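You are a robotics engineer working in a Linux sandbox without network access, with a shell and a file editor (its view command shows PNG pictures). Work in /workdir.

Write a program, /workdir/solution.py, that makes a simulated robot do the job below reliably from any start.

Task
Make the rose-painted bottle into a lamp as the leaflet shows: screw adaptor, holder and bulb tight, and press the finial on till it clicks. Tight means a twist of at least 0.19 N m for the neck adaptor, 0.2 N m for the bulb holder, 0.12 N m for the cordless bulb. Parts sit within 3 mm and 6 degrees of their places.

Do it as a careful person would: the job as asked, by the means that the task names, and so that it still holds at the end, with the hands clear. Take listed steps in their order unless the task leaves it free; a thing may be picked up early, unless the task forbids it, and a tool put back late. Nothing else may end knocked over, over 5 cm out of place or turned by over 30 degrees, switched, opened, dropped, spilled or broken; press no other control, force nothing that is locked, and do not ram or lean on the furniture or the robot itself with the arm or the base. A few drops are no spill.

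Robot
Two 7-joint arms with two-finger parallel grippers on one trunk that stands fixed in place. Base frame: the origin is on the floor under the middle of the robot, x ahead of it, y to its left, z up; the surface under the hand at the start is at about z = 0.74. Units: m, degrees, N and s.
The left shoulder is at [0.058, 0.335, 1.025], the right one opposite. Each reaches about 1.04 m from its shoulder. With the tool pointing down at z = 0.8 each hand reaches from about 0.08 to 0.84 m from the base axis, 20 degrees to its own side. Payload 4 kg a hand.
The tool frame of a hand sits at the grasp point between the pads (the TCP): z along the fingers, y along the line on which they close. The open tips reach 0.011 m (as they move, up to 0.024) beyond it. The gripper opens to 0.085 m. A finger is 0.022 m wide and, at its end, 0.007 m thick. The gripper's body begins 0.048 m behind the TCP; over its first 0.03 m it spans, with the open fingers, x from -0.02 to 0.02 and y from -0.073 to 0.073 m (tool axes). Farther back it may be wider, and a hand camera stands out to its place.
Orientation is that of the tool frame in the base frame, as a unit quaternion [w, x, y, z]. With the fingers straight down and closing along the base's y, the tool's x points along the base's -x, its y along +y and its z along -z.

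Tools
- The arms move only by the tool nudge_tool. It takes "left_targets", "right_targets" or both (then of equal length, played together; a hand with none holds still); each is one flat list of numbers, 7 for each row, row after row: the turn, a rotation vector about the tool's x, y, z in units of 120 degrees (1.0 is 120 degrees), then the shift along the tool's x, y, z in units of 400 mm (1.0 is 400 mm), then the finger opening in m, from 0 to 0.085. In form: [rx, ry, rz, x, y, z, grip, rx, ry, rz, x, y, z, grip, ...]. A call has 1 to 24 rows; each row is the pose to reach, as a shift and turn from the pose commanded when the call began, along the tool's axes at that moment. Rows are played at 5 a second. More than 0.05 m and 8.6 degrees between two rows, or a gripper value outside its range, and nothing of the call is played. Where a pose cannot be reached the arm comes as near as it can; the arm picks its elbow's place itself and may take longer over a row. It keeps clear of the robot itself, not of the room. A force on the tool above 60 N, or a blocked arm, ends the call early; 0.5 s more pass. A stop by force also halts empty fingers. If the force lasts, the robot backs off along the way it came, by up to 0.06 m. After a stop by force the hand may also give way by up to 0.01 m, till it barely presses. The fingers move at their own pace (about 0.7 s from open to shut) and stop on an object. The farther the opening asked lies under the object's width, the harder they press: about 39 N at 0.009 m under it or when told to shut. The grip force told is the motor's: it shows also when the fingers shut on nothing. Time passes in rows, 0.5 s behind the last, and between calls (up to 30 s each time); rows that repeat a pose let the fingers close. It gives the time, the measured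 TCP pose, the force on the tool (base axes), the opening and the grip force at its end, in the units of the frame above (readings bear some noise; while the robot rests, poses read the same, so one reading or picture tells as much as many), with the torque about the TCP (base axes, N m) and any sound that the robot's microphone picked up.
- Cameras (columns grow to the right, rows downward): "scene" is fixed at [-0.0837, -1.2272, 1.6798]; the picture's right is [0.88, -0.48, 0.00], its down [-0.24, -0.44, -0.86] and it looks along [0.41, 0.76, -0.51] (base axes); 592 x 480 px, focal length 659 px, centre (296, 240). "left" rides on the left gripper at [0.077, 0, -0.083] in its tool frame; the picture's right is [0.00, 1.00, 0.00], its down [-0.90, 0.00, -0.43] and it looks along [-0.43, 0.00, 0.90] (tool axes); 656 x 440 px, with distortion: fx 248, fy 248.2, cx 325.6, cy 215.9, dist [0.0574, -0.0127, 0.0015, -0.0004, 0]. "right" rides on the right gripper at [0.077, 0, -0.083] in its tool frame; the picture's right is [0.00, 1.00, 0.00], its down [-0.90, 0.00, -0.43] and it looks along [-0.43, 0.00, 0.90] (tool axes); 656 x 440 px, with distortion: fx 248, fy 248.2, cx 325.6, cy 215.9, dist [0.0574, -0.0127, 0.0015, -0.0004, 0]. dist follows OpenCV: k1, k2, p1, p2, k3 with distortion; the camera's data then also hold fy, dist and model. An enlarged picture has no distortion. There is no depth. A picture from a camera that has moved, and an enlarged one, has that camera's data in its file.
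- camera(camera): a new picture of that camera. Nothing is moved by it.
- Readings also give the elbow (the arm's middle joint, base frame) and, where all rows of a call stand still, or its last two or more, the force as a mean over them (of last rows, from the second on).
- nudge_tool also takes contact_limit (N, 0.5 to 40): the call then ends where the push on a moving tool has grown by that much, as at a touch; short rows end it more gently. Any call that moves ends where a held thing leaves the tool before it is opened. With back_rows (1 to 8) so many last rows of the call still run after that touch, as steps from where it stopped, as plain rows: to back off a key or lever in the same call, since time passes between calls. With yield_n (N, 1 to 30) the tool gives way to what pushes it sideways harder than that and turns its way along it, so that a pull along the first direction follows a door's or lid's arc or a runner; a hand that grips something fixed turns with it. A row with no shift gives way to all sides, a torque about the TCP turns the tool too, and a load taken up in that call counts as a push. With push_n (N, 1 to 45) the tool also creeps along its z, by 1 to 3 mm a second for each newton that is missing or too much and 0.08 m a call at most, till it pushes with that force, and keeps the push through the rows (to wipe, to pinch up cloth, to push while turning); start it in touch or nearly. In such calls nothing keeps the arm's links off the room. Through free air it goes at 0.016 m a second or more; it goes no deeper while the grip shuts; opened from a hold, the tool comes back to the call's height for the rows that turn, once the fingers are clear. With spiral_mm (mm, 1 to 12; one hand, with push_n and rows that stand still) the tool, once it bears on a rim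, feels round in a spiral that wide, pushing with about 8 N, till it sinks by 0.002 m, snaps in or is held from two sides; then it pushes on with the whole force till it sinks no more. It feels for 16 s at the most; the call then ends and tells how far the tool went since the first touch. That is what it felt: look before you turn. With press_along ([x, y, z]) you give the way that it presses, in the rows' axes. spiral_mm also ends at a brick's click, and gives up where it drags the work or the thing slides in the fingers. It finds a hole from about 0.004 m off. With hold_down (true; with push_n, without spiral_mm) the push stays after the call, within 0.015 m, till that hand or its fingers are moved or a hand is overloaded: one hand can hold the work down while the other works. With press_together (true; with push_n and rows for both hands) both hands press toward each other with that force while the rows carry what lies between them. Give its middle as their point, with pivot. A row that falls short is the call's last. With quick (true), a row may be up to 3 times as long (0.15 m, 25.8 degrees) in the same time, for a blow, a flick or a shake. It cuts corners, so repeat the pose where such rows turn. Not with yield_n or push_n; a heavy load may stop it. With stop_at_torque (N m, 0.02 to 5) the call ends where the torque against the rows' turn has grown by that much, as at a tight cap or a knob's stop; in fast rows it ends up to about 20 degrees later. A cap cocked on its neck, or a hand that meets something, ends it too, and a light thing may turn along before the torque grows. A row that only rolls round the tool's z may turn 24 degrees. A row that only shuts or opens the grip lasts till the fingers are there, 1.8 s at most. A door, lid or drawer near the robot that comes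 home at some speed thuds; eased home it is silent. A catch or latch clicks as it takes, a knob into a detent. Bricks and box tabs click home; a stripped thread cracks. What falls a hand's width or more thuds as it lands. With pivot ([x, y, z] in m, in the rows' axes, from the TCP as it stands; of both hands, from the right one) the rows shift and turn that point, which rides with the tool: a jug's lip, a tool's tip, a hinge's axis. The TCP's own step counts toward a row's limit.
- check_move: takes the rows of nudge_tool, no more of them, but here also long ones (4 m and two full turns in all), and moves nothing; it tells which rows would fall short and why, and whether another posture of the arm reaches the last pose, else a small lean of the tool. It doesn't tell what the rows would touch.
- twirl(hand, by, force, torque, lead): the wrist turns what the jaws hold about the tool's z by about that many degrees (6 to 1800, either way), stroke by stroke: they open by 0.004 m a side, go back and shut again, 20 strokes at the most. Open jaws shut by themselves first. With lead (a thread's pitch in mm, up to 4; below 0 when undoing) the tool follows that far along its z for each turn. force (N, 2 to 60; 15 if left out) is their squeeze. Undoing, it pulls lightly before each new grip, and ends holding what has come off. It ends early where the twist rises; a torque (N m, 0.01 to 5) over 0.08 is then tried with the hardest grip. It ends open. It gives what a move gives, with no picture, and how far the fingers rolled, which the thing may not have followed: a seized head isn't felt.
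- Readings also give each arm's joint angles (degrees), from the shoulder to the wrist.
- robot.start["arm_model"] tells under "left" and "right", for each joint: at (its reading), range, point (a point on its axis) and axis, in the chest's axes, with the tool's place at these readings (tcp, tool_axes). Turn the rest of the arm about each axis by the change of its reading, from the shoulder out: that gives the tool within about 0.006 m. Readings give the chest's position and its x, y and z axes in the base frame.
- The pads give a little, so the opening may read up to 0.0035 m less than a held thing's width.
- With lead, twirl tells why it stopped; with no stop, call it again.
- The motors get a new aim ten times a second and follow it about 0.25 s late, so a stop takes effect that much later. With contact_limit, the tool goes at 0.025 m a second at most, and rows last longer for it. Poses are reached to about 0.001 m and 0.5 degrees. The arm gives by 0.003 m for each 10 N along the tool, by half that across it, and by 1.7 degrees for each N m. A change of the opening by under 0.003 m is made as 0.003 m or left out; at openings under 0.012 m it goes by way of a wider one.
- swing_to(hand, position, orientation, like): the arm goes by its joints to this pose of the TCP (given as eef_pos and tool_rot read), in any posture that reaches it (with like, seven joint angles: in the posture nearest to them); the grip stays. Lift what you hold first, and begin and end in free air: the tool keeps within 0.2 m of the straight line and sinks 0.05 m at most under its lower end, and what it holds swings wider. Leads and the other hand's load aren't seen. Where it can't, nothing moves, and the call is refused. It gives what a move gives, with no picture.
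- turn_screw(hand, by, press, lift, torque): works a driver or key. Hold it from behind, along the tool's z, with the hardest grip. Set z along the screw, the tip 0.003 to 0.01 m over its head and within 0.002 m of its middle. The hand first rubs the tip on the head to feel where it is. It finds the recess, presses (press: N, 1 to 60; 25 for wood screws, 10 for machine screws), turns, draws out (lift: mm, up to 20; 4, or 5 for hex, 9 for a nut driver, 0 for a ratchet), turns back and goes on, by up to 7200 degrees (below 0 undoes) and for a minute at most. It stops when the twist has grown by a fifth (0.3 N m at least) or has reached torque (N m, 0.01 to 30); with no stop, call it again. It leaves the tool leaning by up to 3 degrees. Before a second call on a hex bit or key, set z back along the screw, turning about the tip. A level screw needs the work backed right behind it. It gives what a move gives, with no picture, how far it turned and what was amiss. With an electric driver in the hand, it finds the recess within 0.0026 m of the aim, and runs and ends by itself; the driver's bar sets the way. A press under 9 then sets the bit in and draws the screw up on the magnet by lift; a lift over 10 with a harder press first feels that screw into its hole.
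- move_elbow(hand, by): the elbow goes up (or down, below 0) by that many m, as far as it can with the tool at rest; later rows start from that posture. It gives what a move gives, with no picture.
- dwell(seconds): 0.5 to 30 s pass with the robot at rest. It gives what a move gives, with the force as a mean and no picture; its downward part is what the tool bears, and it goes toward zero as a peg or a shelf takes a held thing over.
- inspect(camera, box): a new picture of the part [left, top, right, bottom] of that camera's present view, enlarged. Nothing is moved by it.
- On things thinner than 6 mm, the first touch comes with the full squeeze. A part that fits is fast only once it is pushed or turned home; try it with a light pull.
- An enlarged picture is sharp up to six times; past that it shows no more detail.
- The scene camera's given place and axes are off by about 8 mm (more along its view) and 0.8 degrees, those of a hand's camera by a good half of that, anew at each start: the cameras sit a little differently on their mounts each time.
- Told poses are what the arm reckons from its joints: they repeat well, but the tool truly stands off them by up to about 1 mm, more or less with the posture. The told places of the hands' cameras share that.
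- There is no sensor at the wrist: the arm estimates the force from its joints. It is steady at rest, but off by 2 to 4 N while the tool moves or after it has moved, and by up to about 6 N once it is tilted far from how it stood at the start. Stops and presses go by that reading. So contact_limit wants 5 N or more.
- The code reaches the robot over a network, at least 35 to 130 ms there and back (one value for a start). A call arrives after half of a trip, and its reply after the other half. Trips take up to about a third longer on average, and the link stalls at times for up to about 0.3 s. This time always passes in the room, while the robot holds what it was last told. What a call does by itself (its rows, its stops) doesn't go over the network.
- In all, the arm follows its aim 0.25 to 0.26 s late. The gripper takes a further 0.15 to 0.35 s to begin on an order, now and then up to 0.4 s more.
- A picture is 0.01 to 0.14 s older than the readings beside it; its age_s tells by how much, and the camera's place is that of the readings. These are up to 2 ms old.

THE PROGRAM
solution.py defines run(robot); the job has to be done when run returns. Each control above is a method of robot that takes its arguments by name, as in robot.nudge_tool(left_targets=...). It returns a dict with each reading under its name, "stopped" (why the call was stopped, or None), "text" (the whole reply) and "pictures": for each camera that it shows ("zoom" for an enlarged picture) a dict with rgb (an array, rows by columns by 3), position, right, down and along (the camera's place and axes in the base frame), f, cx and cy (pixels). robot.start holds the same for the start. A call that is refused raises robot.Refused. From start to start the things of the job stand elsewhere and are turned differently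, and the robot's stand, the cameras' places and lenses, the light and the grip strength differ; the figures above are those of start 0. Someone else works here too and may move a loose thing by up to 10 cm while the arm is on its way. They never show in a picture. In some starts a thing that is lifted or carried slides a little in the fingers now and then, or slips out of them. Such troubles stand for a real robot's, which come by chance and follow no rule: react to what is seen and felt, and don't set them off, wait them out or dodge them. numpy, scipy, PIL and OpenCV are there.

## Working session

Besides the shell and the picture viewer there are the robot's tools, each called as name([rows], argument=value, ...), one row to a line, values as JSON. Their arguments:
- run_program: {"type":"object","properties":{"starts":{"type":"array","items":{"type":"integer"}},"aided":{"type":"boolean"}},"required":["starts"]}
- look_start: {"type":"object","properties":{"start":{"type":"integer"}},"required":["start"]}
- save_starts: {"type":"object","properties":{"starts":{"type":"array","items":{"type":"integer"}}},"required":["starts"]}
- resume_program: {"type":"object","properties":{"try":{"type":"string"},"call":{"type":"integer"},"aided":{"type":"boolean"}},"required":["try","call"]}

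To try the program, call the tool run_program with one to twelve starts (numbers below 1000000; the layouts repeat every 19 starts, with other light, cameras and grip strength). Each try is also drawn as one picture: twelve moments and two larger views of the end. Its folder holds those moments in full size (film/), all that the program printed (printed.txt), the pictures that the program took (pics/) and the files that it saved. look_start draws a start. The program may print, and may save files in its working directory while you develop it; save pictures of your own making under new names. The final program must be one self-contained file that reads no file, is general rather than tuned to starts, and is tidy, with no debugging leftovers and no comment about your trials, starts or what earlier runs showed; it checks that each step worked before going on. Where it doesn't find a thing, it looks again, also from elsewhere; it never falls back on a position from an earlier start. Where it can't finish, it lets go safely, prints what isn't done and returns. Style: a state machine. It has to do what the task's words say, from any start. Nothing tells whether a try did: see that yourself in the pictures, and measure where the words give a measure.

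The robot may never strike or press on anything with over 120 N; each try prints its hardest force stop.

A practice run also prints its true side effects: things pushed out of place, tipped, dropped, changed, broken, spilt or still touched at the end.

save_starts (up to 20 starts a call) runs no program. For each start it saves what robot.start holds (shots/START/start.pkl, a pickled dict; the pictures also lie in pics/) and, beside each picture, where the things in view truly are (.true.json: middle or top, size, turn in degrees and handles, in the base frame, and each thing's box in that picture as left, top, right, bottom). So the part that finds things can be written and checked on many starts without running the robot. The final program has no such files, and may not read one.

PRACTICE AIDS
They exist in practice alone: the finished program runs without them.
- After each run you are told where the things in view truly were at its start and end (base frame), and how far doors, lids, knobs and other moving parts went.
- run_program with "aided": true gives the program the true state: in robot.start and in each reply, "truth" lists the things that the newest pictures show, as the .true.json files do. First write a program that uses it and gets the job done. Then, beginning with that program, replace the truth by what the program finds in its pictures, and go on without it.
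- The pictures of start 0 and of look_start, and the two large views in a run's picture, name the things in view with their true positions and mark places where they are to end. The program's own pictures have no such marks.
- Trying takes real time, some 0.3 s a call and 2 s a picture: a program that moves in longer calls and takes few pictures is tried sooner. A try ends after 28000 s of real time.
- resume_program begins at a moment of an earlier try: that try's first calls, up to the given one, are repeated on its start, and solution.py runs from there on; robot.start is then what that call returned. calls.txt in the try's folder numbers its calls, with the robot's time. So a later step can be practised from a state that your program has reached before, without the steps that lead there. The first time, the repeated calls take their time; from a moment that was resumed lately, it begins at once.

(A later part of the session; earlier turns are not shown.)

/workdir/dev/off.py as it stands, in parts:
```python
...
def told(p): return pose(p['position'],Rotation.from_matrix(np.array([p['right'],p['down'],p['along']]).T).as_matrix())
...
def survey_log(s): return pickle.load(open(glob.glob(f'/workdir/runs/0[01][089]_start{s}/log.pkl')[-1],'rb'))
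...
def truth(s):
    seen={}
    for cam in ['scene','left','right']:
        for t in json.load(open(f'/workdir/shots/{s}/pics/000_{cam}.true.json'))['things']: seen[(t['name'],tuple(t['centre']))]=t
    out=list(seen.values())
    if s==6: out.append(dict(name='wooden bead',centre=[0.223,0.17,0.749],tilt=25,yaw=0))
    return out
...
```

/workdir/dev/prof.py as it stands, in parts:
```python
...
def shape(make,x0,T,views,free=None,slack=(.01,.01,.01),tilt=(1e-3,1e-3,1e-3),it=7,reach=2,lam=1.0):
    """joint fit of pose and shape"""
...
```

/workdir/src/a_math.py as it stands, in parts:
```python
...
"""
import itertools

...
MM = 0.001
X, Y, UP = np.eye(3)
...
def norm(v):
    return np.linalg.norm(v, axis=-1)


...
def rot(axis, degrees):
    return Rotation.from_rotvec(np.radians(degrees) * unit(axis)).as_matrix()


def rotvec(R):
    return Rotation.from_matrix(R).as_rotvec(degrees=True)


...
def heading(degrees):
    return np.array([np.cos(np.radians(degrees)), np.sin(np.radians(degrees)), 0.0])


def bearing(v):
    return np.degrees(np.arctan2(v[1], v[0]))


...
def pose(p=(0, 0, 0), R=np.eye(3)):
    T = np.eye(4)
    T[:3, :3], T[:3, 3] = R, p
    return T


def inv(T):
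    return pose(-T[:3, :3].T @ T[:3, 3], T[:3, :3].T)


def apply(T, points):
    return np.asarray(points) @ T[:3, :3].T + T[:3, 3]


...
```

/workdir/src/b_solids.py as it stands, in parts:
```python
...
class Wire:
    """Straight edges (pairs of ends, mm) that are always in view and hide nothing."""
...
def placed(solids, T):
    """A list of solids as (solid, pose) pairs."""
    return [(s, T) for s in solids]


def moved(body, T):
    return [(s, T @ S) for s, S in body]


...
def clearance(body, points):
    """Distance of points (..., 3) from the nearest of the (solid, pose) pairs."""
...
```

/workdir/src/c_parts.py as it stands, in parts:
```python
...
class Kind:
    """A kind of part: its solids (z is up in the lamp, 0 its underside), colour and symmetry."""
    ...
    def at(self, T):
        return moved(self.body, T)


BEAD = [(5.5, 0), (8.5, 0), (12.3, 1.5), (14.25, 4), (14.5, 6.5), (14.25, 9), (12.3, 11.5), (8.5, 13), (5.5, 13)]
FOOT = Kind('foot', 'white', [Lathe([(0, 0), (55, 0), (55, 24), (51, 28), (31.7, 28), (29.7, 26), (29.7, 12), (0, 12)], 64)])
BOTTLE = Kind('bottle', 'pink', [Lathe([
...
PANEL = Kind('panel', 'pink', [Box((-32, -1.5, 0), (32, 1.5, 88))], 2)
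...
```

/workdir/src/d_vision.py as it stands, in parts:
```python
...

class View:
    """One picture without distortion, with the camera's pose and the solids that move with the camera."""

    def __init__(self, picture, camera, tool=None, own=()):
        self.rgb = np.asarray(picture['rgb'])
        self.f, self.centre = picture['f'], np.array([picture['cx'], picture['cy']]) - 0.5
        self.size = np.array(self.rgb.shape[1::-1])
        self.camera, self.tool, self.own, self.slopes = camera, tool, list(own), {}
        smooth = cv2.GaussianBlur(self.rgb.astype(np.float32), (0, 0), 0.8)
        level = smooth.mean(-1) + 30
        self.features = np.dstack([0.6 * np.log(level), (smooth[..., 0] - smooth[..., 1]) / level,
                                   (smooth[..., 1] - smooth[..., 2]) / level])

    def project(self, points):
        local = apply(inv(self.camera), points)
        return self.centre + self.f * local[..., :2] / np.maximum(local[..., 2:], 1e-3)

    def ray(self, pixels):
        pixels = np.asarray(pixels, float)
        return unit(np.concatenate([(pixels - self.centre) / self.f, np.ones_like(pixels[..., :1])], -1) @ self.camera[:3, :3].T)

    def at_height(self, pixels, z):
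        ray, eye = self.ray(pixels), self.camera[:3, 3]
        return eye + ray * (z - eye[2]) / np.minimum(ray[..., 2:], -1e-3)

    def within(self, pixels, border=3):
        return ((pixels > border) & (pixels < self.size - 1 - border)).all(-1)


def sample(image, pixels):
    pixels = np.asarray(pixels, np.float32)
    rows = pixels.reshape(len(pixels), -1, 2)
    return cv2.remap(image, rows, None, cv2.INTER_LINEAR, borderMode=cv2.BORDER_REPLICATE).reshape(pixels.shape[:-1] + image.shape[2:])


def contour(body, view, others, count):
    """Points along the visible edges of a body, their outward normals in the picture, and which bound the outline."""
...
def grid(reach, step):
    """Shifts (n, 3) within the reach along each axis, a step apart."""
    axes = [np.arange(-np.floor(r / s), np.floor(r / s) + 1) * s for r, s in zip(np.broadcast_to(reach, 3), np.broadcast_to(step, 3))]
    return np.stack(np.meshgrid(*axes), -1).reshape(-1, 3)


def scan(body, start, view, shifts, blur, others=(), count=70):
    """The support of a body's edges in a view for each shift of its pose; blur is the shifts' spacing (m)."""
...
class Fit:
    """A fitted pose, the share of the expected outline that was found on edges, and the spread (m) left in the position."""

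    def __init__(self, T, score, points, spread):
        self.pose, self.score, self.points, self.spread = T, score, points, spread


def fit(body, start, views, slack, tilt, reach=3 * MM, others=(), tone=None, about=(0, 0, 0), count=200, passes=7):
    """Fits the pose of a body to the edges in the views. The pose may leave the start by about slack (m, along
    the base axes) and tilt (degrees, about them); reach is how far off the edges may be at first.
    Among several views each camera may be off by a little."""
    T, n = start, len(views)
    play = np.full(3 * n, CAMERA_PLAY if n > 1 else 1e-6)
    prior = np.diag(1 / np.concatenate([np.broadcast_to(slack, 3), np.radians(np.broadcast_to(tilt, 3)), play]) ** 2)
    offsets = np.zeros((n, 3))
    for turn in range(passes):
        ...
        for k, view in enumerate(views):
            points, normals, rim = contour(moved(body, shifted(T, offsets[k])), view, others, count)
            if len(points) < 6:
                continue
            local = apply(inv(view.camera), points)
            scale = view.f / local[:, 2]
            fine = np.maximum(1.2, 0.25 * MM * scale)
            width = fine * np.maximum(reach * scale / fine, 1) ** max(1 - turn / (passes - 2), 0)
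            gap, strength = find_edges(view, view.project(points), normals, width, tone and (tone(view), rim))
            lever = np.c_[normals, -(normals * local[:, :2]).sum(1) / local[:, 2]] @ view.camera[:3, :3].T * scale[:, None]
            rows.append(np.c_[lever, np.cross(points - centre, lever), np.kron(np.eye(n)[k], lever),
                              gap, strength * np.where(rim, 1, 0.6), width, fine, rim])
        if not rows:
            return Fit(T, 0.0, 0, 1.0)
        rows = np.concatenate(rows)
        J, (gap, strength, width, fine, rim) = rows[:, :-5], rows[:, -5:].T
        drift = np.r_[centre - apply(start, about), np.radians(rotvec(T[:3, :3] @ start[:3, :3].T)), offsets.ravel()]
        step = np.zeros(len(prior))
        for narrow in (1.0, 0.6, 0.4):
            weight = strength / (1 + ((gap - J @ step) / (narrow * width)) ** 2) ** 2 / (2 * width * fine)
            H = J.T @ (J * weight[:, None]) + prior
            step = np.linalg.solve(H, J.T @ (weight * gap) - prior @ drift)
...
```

View /workdir/view/a.png

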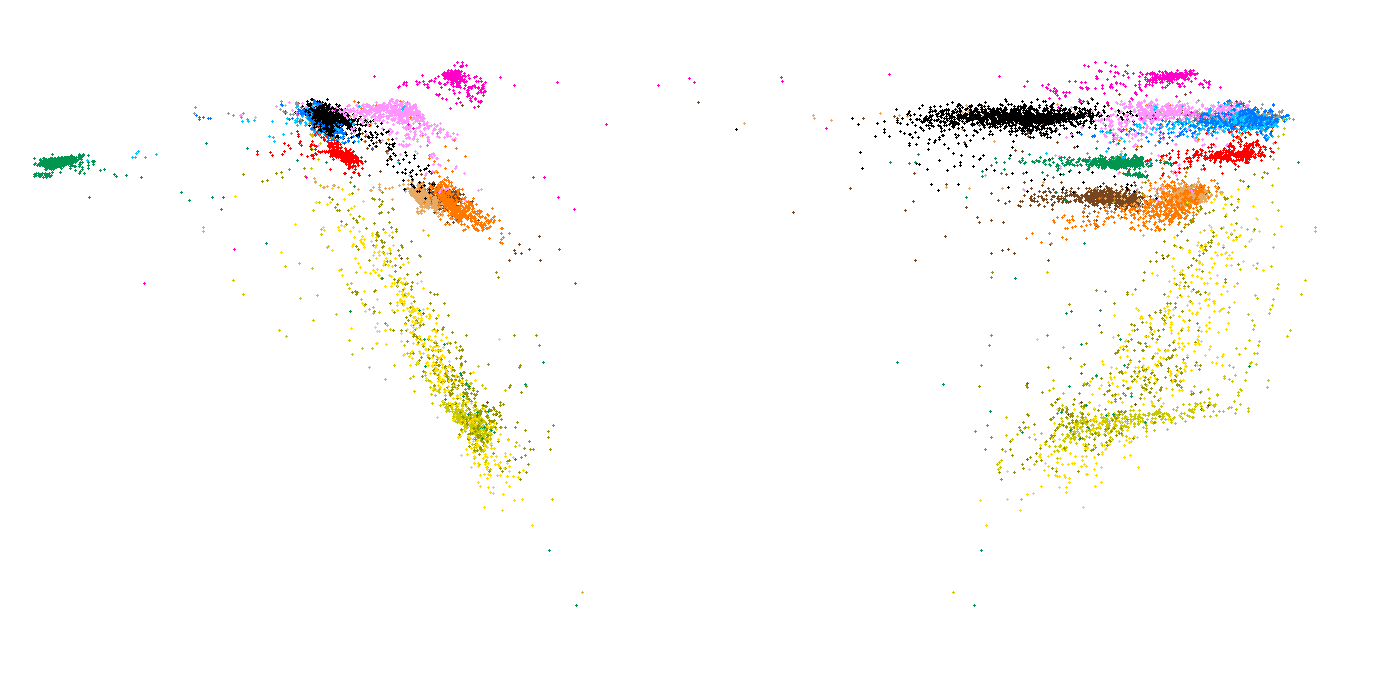

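```bash
cd /workdir && cat >> src/c_parts.py <<'EOF'
TABLE, BOARD_TOP = 0.740, 0.749
# The board, seen from its middle with x away from the robot: plate, panel rack, bulb stand and peg.
BOARD = [Box((-150, -357, -9), (150, 357, 0)), Box((-70, -352, 0), (70, -268, 29)),
         Box((-15, -225, 0), (15, -195, 18)), Box((-97, -208, 0), (-87, -198, 9))]
RACK = [pose((x * MM, -0.310, 0.003), rot(UP, 90)) for x in (-54, -18, 18, 54)]

MOUNT = pose((0.0768, 0, -0.0824), Rotation.from_matrix([[0, -0.903, -0.4296], [1, 0, 0], [0, -0.4296, 0.903]]).as_matrix())
WIDE = 0.085


def tip(opening):
    """How far the fingertips reach beyond the TCP."""
    return np.sqrt(0.0575 ** 2 - (0.037 - (WIDE - opening) / 2) ** 2) - 0.033


def hand_edges(opening):
    """The edges of pads and palm that the hand's own camera sees."""
    t, h, found = tip(opening) / MM, opening / 2 / MM, []
    for side in (1, -1):
        found.append(np.array([
            [(-11, h, t - 35), (-11, h, t - 7)], [(-5, h, t), (5, h, t)], [(-10, h, t - 37.2), (9, h, t - 37.2)],
            [(10.9, h + 1.4, t - 35), (10.9, h + 1.4, t - 6)], [(10.9, h + 6.5, t - 35), (10.9, h + 6.5, t - 6)],
            [(11, h + 2, t - 37.5), (11, h + 6, t - 37.5)], [(10.3, h + 1.5, t - 2.6), (10.3, h + 6, t - 2.6)],
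            [(10, 8.9, -48.4), (10, 14.3, -48.4)], [(10, 2, -50), (10, 6.9, -48.65)], [(10, 15.35, -49), (10, 15.35, -52.4)],
        ]) * (1, side, 1))
    return placed([Wire(np.concatenate(found))], np.eye(4))


def hand_solids(opening):
    """Boxes that cover the hand as its own camera sees it."""
    t, h = tip(opening) / MM, opening / 2 / MM
    fingers = [Box((-11.6, side * (h - 0.5), t - 40), (11.6, side * (h + 14.5), t + 0.6)) for side in (1, -1)]
    return placed(fingers + [Box((-21, -80, -75), (21, 80, t - 37))], np.eye(4))


def hand_balls(opening):
    """Balls (x, y, z, radius) that fill hand and wrist; the first PAD_BALLS are the pads."""
    t, h, balls = tip(opening) / MM, opening / 2 / MM, []
    balls += [(x, side * (h + 3.5), t - z, 3.5) for side in (1, -1) for x in (-7.5, 0, 7.5) for z in (3.5, 11, 21, 32)]
    for side in (1, -1):
        balls += [(x, side * (h + 9), t - z, 5) for x in (-3.5, 3.5) for z in (11, 21, 31)]
        balls += [(x, side * (h + 9), t - 46, 10) for x in (-11, 11)] + [(0, side * (h + 21), t - 51, 14)]
        balls += [(x, side * (h / 2 + 12), t / 2 - 64, 13) for x in (-9, 9)]
        balls += [(0, side * (h / 2 + 38), -58, 15), (0, side * 55, -78, 18), (0, side * 8, -58, 9.6), (0, side * 22, -92, 30)]
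        balls += [(52, side * 24, -155, 28)]
    balls += [(0, 0, -100, 40), (83, 0, -97, 23), (58, 0, -115, 20), (-42, 0, -92, 20), (-42, 0, -115, 20)]
    balls += [(0, 0, -z, 52) for z in (150, 195, 240, 280)]
    return np.array(balls) * MM


PAD_BALLS = 24


EOF
python - <<'EOF'
s=open('/workdir/src/d_vision.py').read()
a=s.index("class View:"); b=s.index("    def project(self")
s=s[:a]+'''def ramp(value, low, high):
    return np.clip((value - low) / (high - low), 0, 1)


class View:
    """One picture without distortion, with the camera's pose, the solids that block its sight,
    and the hue that wood has in this camera."""

    def __init__(self, picture, camera, own=(), wood=(0, 0)):
        self.rgb = np.asarray(picture['rgb'])
        self.f, self.centre = picture['f'], np.array([picture['cx'], picture['cy']]) - 0.5
        self.size = np.array(self.rgb.shape[1::-1])
        self.camera, self.own, self.wood = camera, list(own), wood
        smooth = cv2.GaussianBlur(self.rgb.astype(np.float32), (0, 0), 0.8)
        level = smooth.mean(-1) + 30
        self.features = np.dstack([0.6 * np.log(level), (smooth[..., 0] - smooth[..., 1]) / level,
                                   (smooth[..., 1] - smooth[..., 2]) / level])
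        self.slopes = {}

    @functools.cached_property
    def hues(self):
        """Per pixel, the logarithms of red over green, of blue over green and of green."""
        red, green, blue = np.moveaxis(np.log(cv2.GaussianBlur(self.rgb.astype(np.float32), (0, 0), 1.0) + 4), -1, 0)
        return np.dstack([red - green, blue - green, green])

    @functools.cached_property
    def tones(self):
        """For each colour of the kit, and for the bare table, how well each pixel matches (0 to 1)."""
        u, v, level = np.moveaxis(self.hues - np.float32([*self.wood, 0]), -1, 0)
        wood = np.hypot(u, v) < 0.07
        light = level - (np.median(level[wood]) if wood.mean() > 0.05 else np.log(115))
        green = ramp(-u, 0.36, 0.5)
        pale, rosy = ramp(0.81 * v - 0.59 * u, 0.09, 0.2) * (1 - green), 0.81 * u + 0.59 * v
        grey, yellow = pale * ramp(-rosy, -0.11, -0.05), ramp(-v, 0.1, 0.28)
        tones = dict(stone=grey, black=grey * ramp(-light, -0.25, -0.02), white=grey * ramp(light, -0.3, 0.05),
                     pink=np.maximum(pale * ramp(rosy, 0.03, 0.09), 0.3 * grey), table=(1 - pale) * (1 - yellow),
                     brass=np.maximum(yellow, 0.6 * ramp(level, np.log(215), np.log(245))))
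        return {name: tone.astype(np.float32) for name, tone in tones.items()}

    @functools.cached_property
    def open(self):
        """1 where the camera's sight is not blocked by the hand."""
        return 1 - self.cover([apply(T, solid.skin()) for solid, T in self.own])

    def cover(self, clouds):
        """1 where the convex hull of one of the point clouds lies in the picture."""
        mask = np.zeros(self.rgb.shape[:2], np.float32)
        for points in clouds:
            points = points[apply(inv(self.camera), points)[:, 2] > 0.012]
            if len(points) > 2:
                cv2.fillConvexPoly(mask, cv2.convexHull(self.project(points).clip(-9000, 9000).astype(np.int32)), 1)
        return mask

    def sees(self, points):
        """Pixels of the points, and 1 for those in the picture and clear of the hand."""
        pixels = self.project(points)
        return pixels, self.within(pixels) * sample(self.open, pixels)

'''+s[b:]
s=s.replace('''    rows = pixels.reshape(len(pixels), -1, 2)
    return cv2.remap(image, rows, None, cv2.INTER_LINEAR, borderMode=cv2.BORDER_REPLICATE).reshape(pixels.shape[:-1] + image.shape[2:])''','''    count = pixels.size // 2
    rows = np.resize(pixels, (count // 256 + 1, 256, 2))
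    found = cv2.remap(image, rows, None, cv2.INTER_LINEAR, borderMode=cv2.BORDER_REPLICATE)
    return found.reshape((-1,) + image.shape[2:])[:count].reshape(pixels.shape[:-1] + image.shape[2:])''')
s=s.replace("tone=None, about","colour=None, about").replace("tone and (tone(view), rim))","colour and (view.tones[colour], rim))")
s=s.replace('''    def __init__(self, T, score, points, spread):
        self.pose, self.score, self.points, self.spread = T, score, points, spread''','''    def __init__(self, T, score=0.0, points=0, spread=1.0):
        self.pose, self.score, self.points, self.spread = T, score, points, spread''').replace("Fit(T, 0.0, 0, 1.0)","Fit(T)")
open('/workdir/src/d_vision.py','w').write(s)
s=open('/workdir/src/a_math.py').read().replace("import itertools","import functools\nimport itertools")
open('/workdir/src/a_math.py','w').write(s)
s=open('/workdir/src/c_parts.py').read().replace("Kind('foot', 'white'","Kind('foot', 'stone'")
open('/workdir/src/c_parts.py','w').write(s)
EOF
cat > src/e_find.py <<'EOF'
# ---------------------------------------------------------------- finding things

def calibrate(picture, opening):
    """From a picture of the open fingers: the camera's true pose in the tool frame, the hue of grey, and the fit's score."""
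    view, edges = View(picture, MOUNT), hand_edges(opening)
    shifts = grid((0.016, 0.016, 0.021), (0.001, 0.001, 0.003)) @ MOUNT[:3, :3].T
    start = pose(shifts[scan(edges, np.eye(4), view, shifts, MM).argmax()])
    found = fit(edges, start, [view], 0.02, 1.0, reach=MM, count=400, passes=10)
    faces = grid((0.007, 0, 0.012), 0.002) + (0, 0, tip(opening) - 0.018)
    faces = np.concatenate([faces + side * opening / 2 * Y for side in (1, -1)])
    grey = np.median(sample(view.hues, view.project(apply(found.pose, faces))), 0)[:2]
    return inv(found.pose) @ MOUNT, grey, found.score


def wood_hue(views, grey):
    """The hue of the wooden table and board, which serves as white balance."""
    hues = np.concatenate([view.hues[::4, ::4, :2].reshape(-1, 2) for view in views])
    wood = grey + (0.21, -0.29)
    for reach in (0.2, 0.12, 0.06):
        near = hues[norm(hues - wood) < reach]
        wood = np.median(near, 0) if len(near) > 100 else wood
    return wood


CELL = 2 * MM


def table_map(views, colour, low, high, z):
    """How well the colour shows at height z in all views, on a grid (x, y) between two corners."""
    points = np.stack(np.meshgrid(np.arange(low[0], high[0], CELL), np.arange(low[1], high[1], CELL), z, indexing='ij'), -1)[:, :, 0]
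    total = weight = 0
    for view in views:
        pixels, seen = view.sees(points)
        total, weight = total + seen * sample(view.tones[colour], pixels), weight + seen
    return ((total / np.maximum(weight, 0.5)) ** 2).astype(np.float32)


@functools.cache
def footprint(kind, tilt, yaw):
    """A filter that answers with 1 to the shape of a part seen from above, and with 0 to an even colour."""
    R = rot(UP, yaw) @ rot(Y, tilt)
    reach = norm((kind.skin - kind.middle) @ R.T * (1, 1, 0)).max() + 6 * CELL
    half = int(reach / CELL)
    steps = np.arange(-half, half + 1) * CELL
    points = np.stack(np.meshgrid(steps, steps, np.arange(-7, 8) * min(kind.radius, 0.03) / 7, indexing='ij'), -1)
    inside = (clearance(kind.body, points @ R + kind.middle).min(-1) < MM).astype(np.uint8)
    band = cv2.dilate(inside, np.ones((11, 11), np.uint8)) - cv2.dilate(inside, np.ones((5, 5), np.uint8))
    return (inside / inside.sum() - band / band.sum()).astype(np.float32)


def resting(kind, R, place, ground):
    """The pose of a part turned by R, with its middle over a place and its lowest point on the ground."""
    z = ground - ((kind.skin - kind.middle) @ R.T)[:, 2].min()
    return pose(np.array([place[0], place[1], z]) - R @ kind.middle, R)


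def colour_match(kind, T, views, others=()):
    """How far the part's colour, and no bare table, shows within its outline, and less of it outside."""
    inner, outer = [], []
    for view in views:
        points, normals, rim = contour(kind.at(T), view, others, 100)
        if len(points) > 5:
            pixels, scale = view.project(points), view.f / norm(points - view.camera[:3, 3])[:, None]
            step = normals * np.maximum(2.5, 1.3 * MM * scale)
            outline = view.cover([apply(T, kind.skin)])
            outer += list(sample(view.tones[kind.colour], pixels + step)[sample(outline, pixels + step) < 0.5])
            inner += list((sample(view.tones[kind.colour], pixels - step) - 0.5 * sample(view.tones['table'], pixels - step))[rim])
    return float(np.mean(inner or [0]) - 0.5 * np.mean(outer or [0]))


def best_views(views, point, count):
    """The views that show a point largest, with its surroundings clear of the hand."""
    worth = [view.sees(point + grid(0.015, 0.015))[1].mean() ** 3 * view.f / norm(point - view.camera[:3, 3]) for view in views]
    return [views[k] for k in np.argsort(worth)[::-1][:count] if worth[k] > 0.2 * max(max(worth), 500)]


def match(kind, starts, views, slack, tilt, reach, others=(), keep=2):
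    """The best fit of a part from several starting poses; its score includes the match of colour."""
    def attempt(start, **effort):
        found = fit(kind.body, start, views, slack, tilt, colour=kind.colour, others=others, about=kind.middle, **effort)
        found.score *= ramp(colour_match(kind, found.pose, views, others), -0.2, 0.65) * ramp(found.points, 5, 25)
        return found
    if len(starts) > keep:
        rough = sorted((attempt(start, reach=reach, count=70, passes=5) for start in starts), key=lambda f: -f.score)
        starts, reach = [f.pose for f in rough[:keep]], reach / 2
    return max((attempt(start, reach=reach, passes=8) for start in starts), key=lambda f: f.score)


def search(kind, views, low, high, ground, tilts, count=4, others=()):
    """Fits of a part resting between two corners with one of the tilts, best first; ground gives the height under a place."""
    spots = []
    for tilt in tilts:
        z = apply(resting(kind, rot(Y, tilt), low, BOARD_TOP - 0.003), kind.middle)[2]
        shown = table_map(views, kind.colour, low, high, z)
        yaws = range(0, 360, 15) if tilt % 180 else range(0, 90, 10) if kind.sides else [0]
        answers = np.array([cv2.filter2D(shown, -1, footprint(kind, tilt, yaw), borderType=cv2.BORDER_CONSTANT) for yaw in yaws])
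        best = answers.max(0)
        for i, j in np.argwhere((best == cv2.dilate(best, np.ones((11, 11), np.uint8))) & (best > 0.15)):
            spots.append((best[i, j], np.array([low[0] + i * CELL, low[1] + j * CELL, z]), tilt, yaws[answers[:, i, j].argmax()]))
    found = []
    for _, place, tilt, yaw in sorted(spots, key=lambda spot: -spot[0])[:count]:
        near = best_views(views, place, 3)
        if near:
            starts = [resting(kind, R, place, ground(place)) for R in leanings(kind, tilt, yaw)]
            found.append(match(kind, starts, near, 0.01, 25, 4 * MM, others))
            skin = apply(found[-1].pose, kind.skin)
            found[-1].score *= ramp(-abs((skin[:, 2] - ground(skin)).min()), -0.014, -0.006)
    return sorted(found, key=lambda f: -f.score)


def leanings(kind, tilt, yaw):
    """Turns worth trying for a part whose footprint suggests this tilt and yaw."""
    R = rot(UP, yaw) @ rot(Y, tilt)
    if kind.height < 0.015 and tilt % 180 == 0:
        return [R] + [rot(heading(a), 32) @ R for a in range(0, 360, 60)]
    if tilt % 180 == 0 or kind.sides:
        return [R]
    turns_round = range(0, 360, 45) if kind.height < 0.03 else (0, 180)
    return [rot(UP, yaw + a) @ rot(Y, tilt + b) for a in turns_round for b in ((-32, 0) if kind.height < 0.03 else (0, 20))]


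def find_board(views, low, high):
    """The board's pose, from the rack with its four panels."""
    body = [(PANEL.solids[0], T) for T in RACK]
    faces = np.concatenate([apply(T, grid((0.026, 0, 0.005), (0.013, 1, 0.005)) + (0, 0, 0.078)) for T in RACK])
    beside = np.concatenate([faces + (0, 0, 0.022), apply(RACK[1], grid((0.04, 0.06, 0), 0.02) + (0, -0.018, 0.088))])
    places = grid((*(np.subtract(high, low)[:2] / 2), 0), 0.006) + (*(np.add(low, high)[:2] / 2), BOARD_TOP + 0.06)
    pink = table_map(views, 'pink', low, high, BOARD_TOP + 0.06)
    pink = cv2.blur(pink, (50, 25))[tuple(((places - (*low[:2], 0))[:, :2] / CELL).astype(int).clip(0, np.subtract(pink.shape, 1)).T)]
    places = places[pink > 0.3 * pink.max()] + (0, 0.310, -0.06)
    votes = 0
    for view in views:
        for points, sign in ((faces, 1), (beside, -1)):
            pixels, seen = view.sees(places[:, None] + points)
            votes = votes + sign * (seen * sample(view.tones['pink'], pixels)).mean(1)
    found = []
    for _ in range(6):
        place = places[votes.argmax()]
        votes[norm(places - place) < 0.025] = -9
        near = best_views(views, place + (0, -0.31, 0.05), 4)
        if near:
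            found.append(fit(body, pose(place), near, (0.02, 0.02, 0.002), (0.01, 0.01, 3), 6 * MM, placed(BOARD[1:2], pose(place)),
                             'pink', RACK[1][:3, 3], passes=10))
    return max(found, key=lambda f: f.score, default=Fit(np.eye(4)))


EOF
cat >> dev/off.py <<'EOF'
def survey_views(s):
    L=survey_log(s); out=[]
    for hand in('right','left'):
        l=[l for l in L if l['tag']=='fing' and l['hand']==hand][0]
        M,grey,sc=calibrate(l['pic'],l['read'][hand+'_opening'])
        V=[]
        for l in L:
            if l['tag']=='survey' and l['hand']==hand:
                tool=told(l['pic'])@inv(MOUNT); V.append(View(l['pic'],tool@M,moved(hand_solids(WIDE),tool)))
        w=wood_hue(V,grey)
        for v in V: v.wood=w; v.cal=(M,grey,sc)
        out+=V
    return out
EOF
cat > dev/f1.py <<'EOF'
exec(open('/workdir/dev/off.py').read())
XM=pickle.load(open('dev/mounts.pkl','rb'))[1]
for s in range(19):
    t0=time.time(); S=survey_views(s); t1=time.time()
    e=[]
    for k in (0,1):
        F=inv(MOUNT)@S[5*k].cal[0]; e.append((np.r_[np.radians(rotvec(F[:3,:3]))*1e3,F[:3,3]*1e3]-XM[2*s+k]).round(1))
    T=truth(s); c=np.mean([t['centre'] for t in T if 'panel' in t['name']],0)+[0,.31,-.047]
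    b=find_board(S,(0.15,-0.65),(0.9,0.3))
    print(s,*e,round(S[0].cal[2],2),(S[0].wood-S[0].cal[1]).round(2),'board',round(b.score,2),((b.pose[:3,3]-c)*1e3).round(1),round(bearing(b.pose[:3,0]),1),round(t1-t0,1),round(time.time()-t1,1))
EOF
python dev/f1.py
```

```text
0 [-0.5  0.2 -0.1 -0.  -0.1 -0. ] [-0.1  0.  -0.2 -0.  -0.  -0. ] 0.94 [ 0.14 -0.19] board 0.26 [ 117.  -134.6   -0. ] 0.1 0.4 0.5
1 [ 1.  -0.9  0.6  0.1  0.1 -0. ] [-0.  -0.3  0.4  0.  -0.  -0. ] 0.94 [ 0.15 -0.2 ] board 0.17 [ 252.3 -212.2    0.2] 0.3 0.5 0.6
2 [ 2.9  0.8  0.5 -0.1  0.9 -1.4] [10.6 -0.  -0.1 -0.   1.1 -0.5] 0.96 [ 0.17 -0.21] board 0.25 [ 199.4 -143.3   -0.2] 0.5 0.4 0.7
3 [ 2.  -0.8  1.   0.2  0.2 -0.1] [-0. -0.  0.  0. -0. -0.] 0.95 [ 0.18 -0.22] board 0.34 [ 152.4 -117.6   -1.3] -0.1 0.4 0.6
4 [-0.  -0.1  0.4  0.  -0.  -0. ] [ 0.4 -0.  -0.1 -0.   0.   0. ] 0.95 [ 0.16 -0.2 ] board 0.24 [ 171.5 -148.    -0.2] -2.8 0.4 0.7
5 [ 9.1 -0.1  6.5  0.4  1.1 -0.9] [ 0.4  0.2 -0.2 -0.   0.   0. ] 0.95 [ 0.16 -0.21] board 0.23 [ 188.7 -144.6    0.3] 0.0 0.4 0.6
6 [-0.1 -0.2  0.1  0.  -0.  -0. ] [-0.2  0.4 -0.5 -0.1 -0.   0. ] 0.95 [ 0.17 -0.23] board 0.2 [ 236.7 -224.2    0.2] -0.4 0.4 0.6
7 [ 0.5 -0.2  0.2  0.   0.  -0. ] [-0.4  0.2 -0.1 -0.  -0.   0. ] 0.92 [ 0.16 -0.22] board 0.27 [ 152.4 -118.    -1.2] -0.1 0.4 0.6
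8 [ 1.6 -0.  -0.1  0.   0.1 -0. ] [ 0.5  0.  -0.5 -0.   0.  -0. ] 0.95 [ 0.12 -0.18] board 0.93 [-0.1 -0.3 -0.2] -0.0 0.4 0.5
9 [-0.4  0.1  0.1 -0.  -0.   0. ] [-0.4 -0.  -0.1  0.  -0.   0. ] 0.93 [ 0.17 -0.19] board 0.28 [ 188.3 -118.6   -0.4] 0.2 0.3 0.6
10 [-0.1 -0.1  0.5  0.  -0.  -0. ] [-0.5  0.  -0.1 -0.  -0.   0. ] 0.93 [ 0.17 -0.21] board 0.2 [ 171.1 -148.8    0.5] -2.0 0.3 0.6
11 [-0.6  0.1 -0.1 -0.  -0.1 -0. ] [-0.4  0.1 -0.4 -0.  -0.   0. ] 0.92 [ 0.16 -0.21] board 0.23 [ 76.3 516.3   0.1] 2.6 0.4 0.6
12 [-0.3  0.1 -0.2 -0.  -0.   0. ] [-0.5 -0.4  0.3  0.1 -0.   0. ] 0.96 [ 0.17 -0.23] board 0.23 [437.4 291.2   0.2] 1.4 0.4 0.6
13 [-0.4  0.1 -0.1 -0.  -0.   0. ] [ 0.6  0.  -0.1 -0.   0.1  0. ] 0.93 [ 0.14 -0.18] board 0.24 [ 190.3 -164.5    0. ] 0.1 0.4 0.5
14 [ 0.1 -0.3  0.4  0.1  0.   0. ] [ 0.2  0.2 -0.1 -0.   0.   0. ] 0.89 [ 0.14 -0.21] board 0.18 [ 223.1 -205.6   -0.3] -0.1 0.4 0.6
15 [ 0.3 -0.2 -0.1  0.   0.  -0. ] [ 1.7 -0.4  0.2  0.   0.1 -0.1] 0.96 [ 0.14 -0.2 ] board 0.23 [ 236.4 -194.4   -0.4] -0.1 0.4 0.6
16 [ 0.9 -0.   0.3  0.   0.1 -0. ] [-0.7  0.2 -0.2 -0.  -0.   0. ] 0.97 [ 0.16 -0.2 ] board 0.35 [ 153.9 -117.2    0.3] -0.1 0.4 0.6
17 [ 2.1  0.9 -0.2 -0.1  0.2 -0.1] [-0.3  0.2 -0.3 -0.  -0.   0. ] 0.94 [ 0.17 -0.23] board 0.19 [ 234.3 -203.2    0.4] 0.6 0.3 0.6
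18 [ 7.7 -0.1 -0.2 -0.   0.9 -0.5] [-0.6  0.2 -0.3 -0.  -0.   0. ] 0.95 [ 0.16 -0.2 ] board 0.24 [ 167.6 -135.    -0.8] -0.1 0.4 0.6
```

```bash
cd /workdir; ls; ls src dev runs; wc -l src/*.py
```

```text
dev
pics
runs
shots
solution.py
src
start0
view
dev:
ba.pkl
ba_all.py
ba_off.py
base.py
c1.py
c2.py
col.py
e1.py
e2.py
e3.py
f1.py
h2.py
kin.py
m1.py
m2.py
m3.py
m4.py
m5.py
m6.py
mh.py
mont.py
mounts.pkl
off.py
p1.py
p2.py
p3.py
p4.py
p5.py
prof.py
t1.py
t2.py
t3.py
x.sh

runs:
002_start0
003_start0
004_start0
005_start0
006_start0
007_start9
008_start0
008_start1
008_start2
008_start3
008_start4
008_start5
009_start10
009_start11
009_start12
009_start13
009_start14
009_start15
009_start16
009_start17
009_start6
009_start7
009_start8
009_start9
010_start18
011_start0
012_start0
013_start0
014_start0
015_start0
016_start0
017_start0

src:
a_math.py
b_solids.py
c_parts.py
d_vision.py
e_find.py
  107 src/a_math.py
  146 src/b_solids.py
   97 src/c_parts.py
  202 src/d_vision.py
  146 src/e_find.py
  698 total
```

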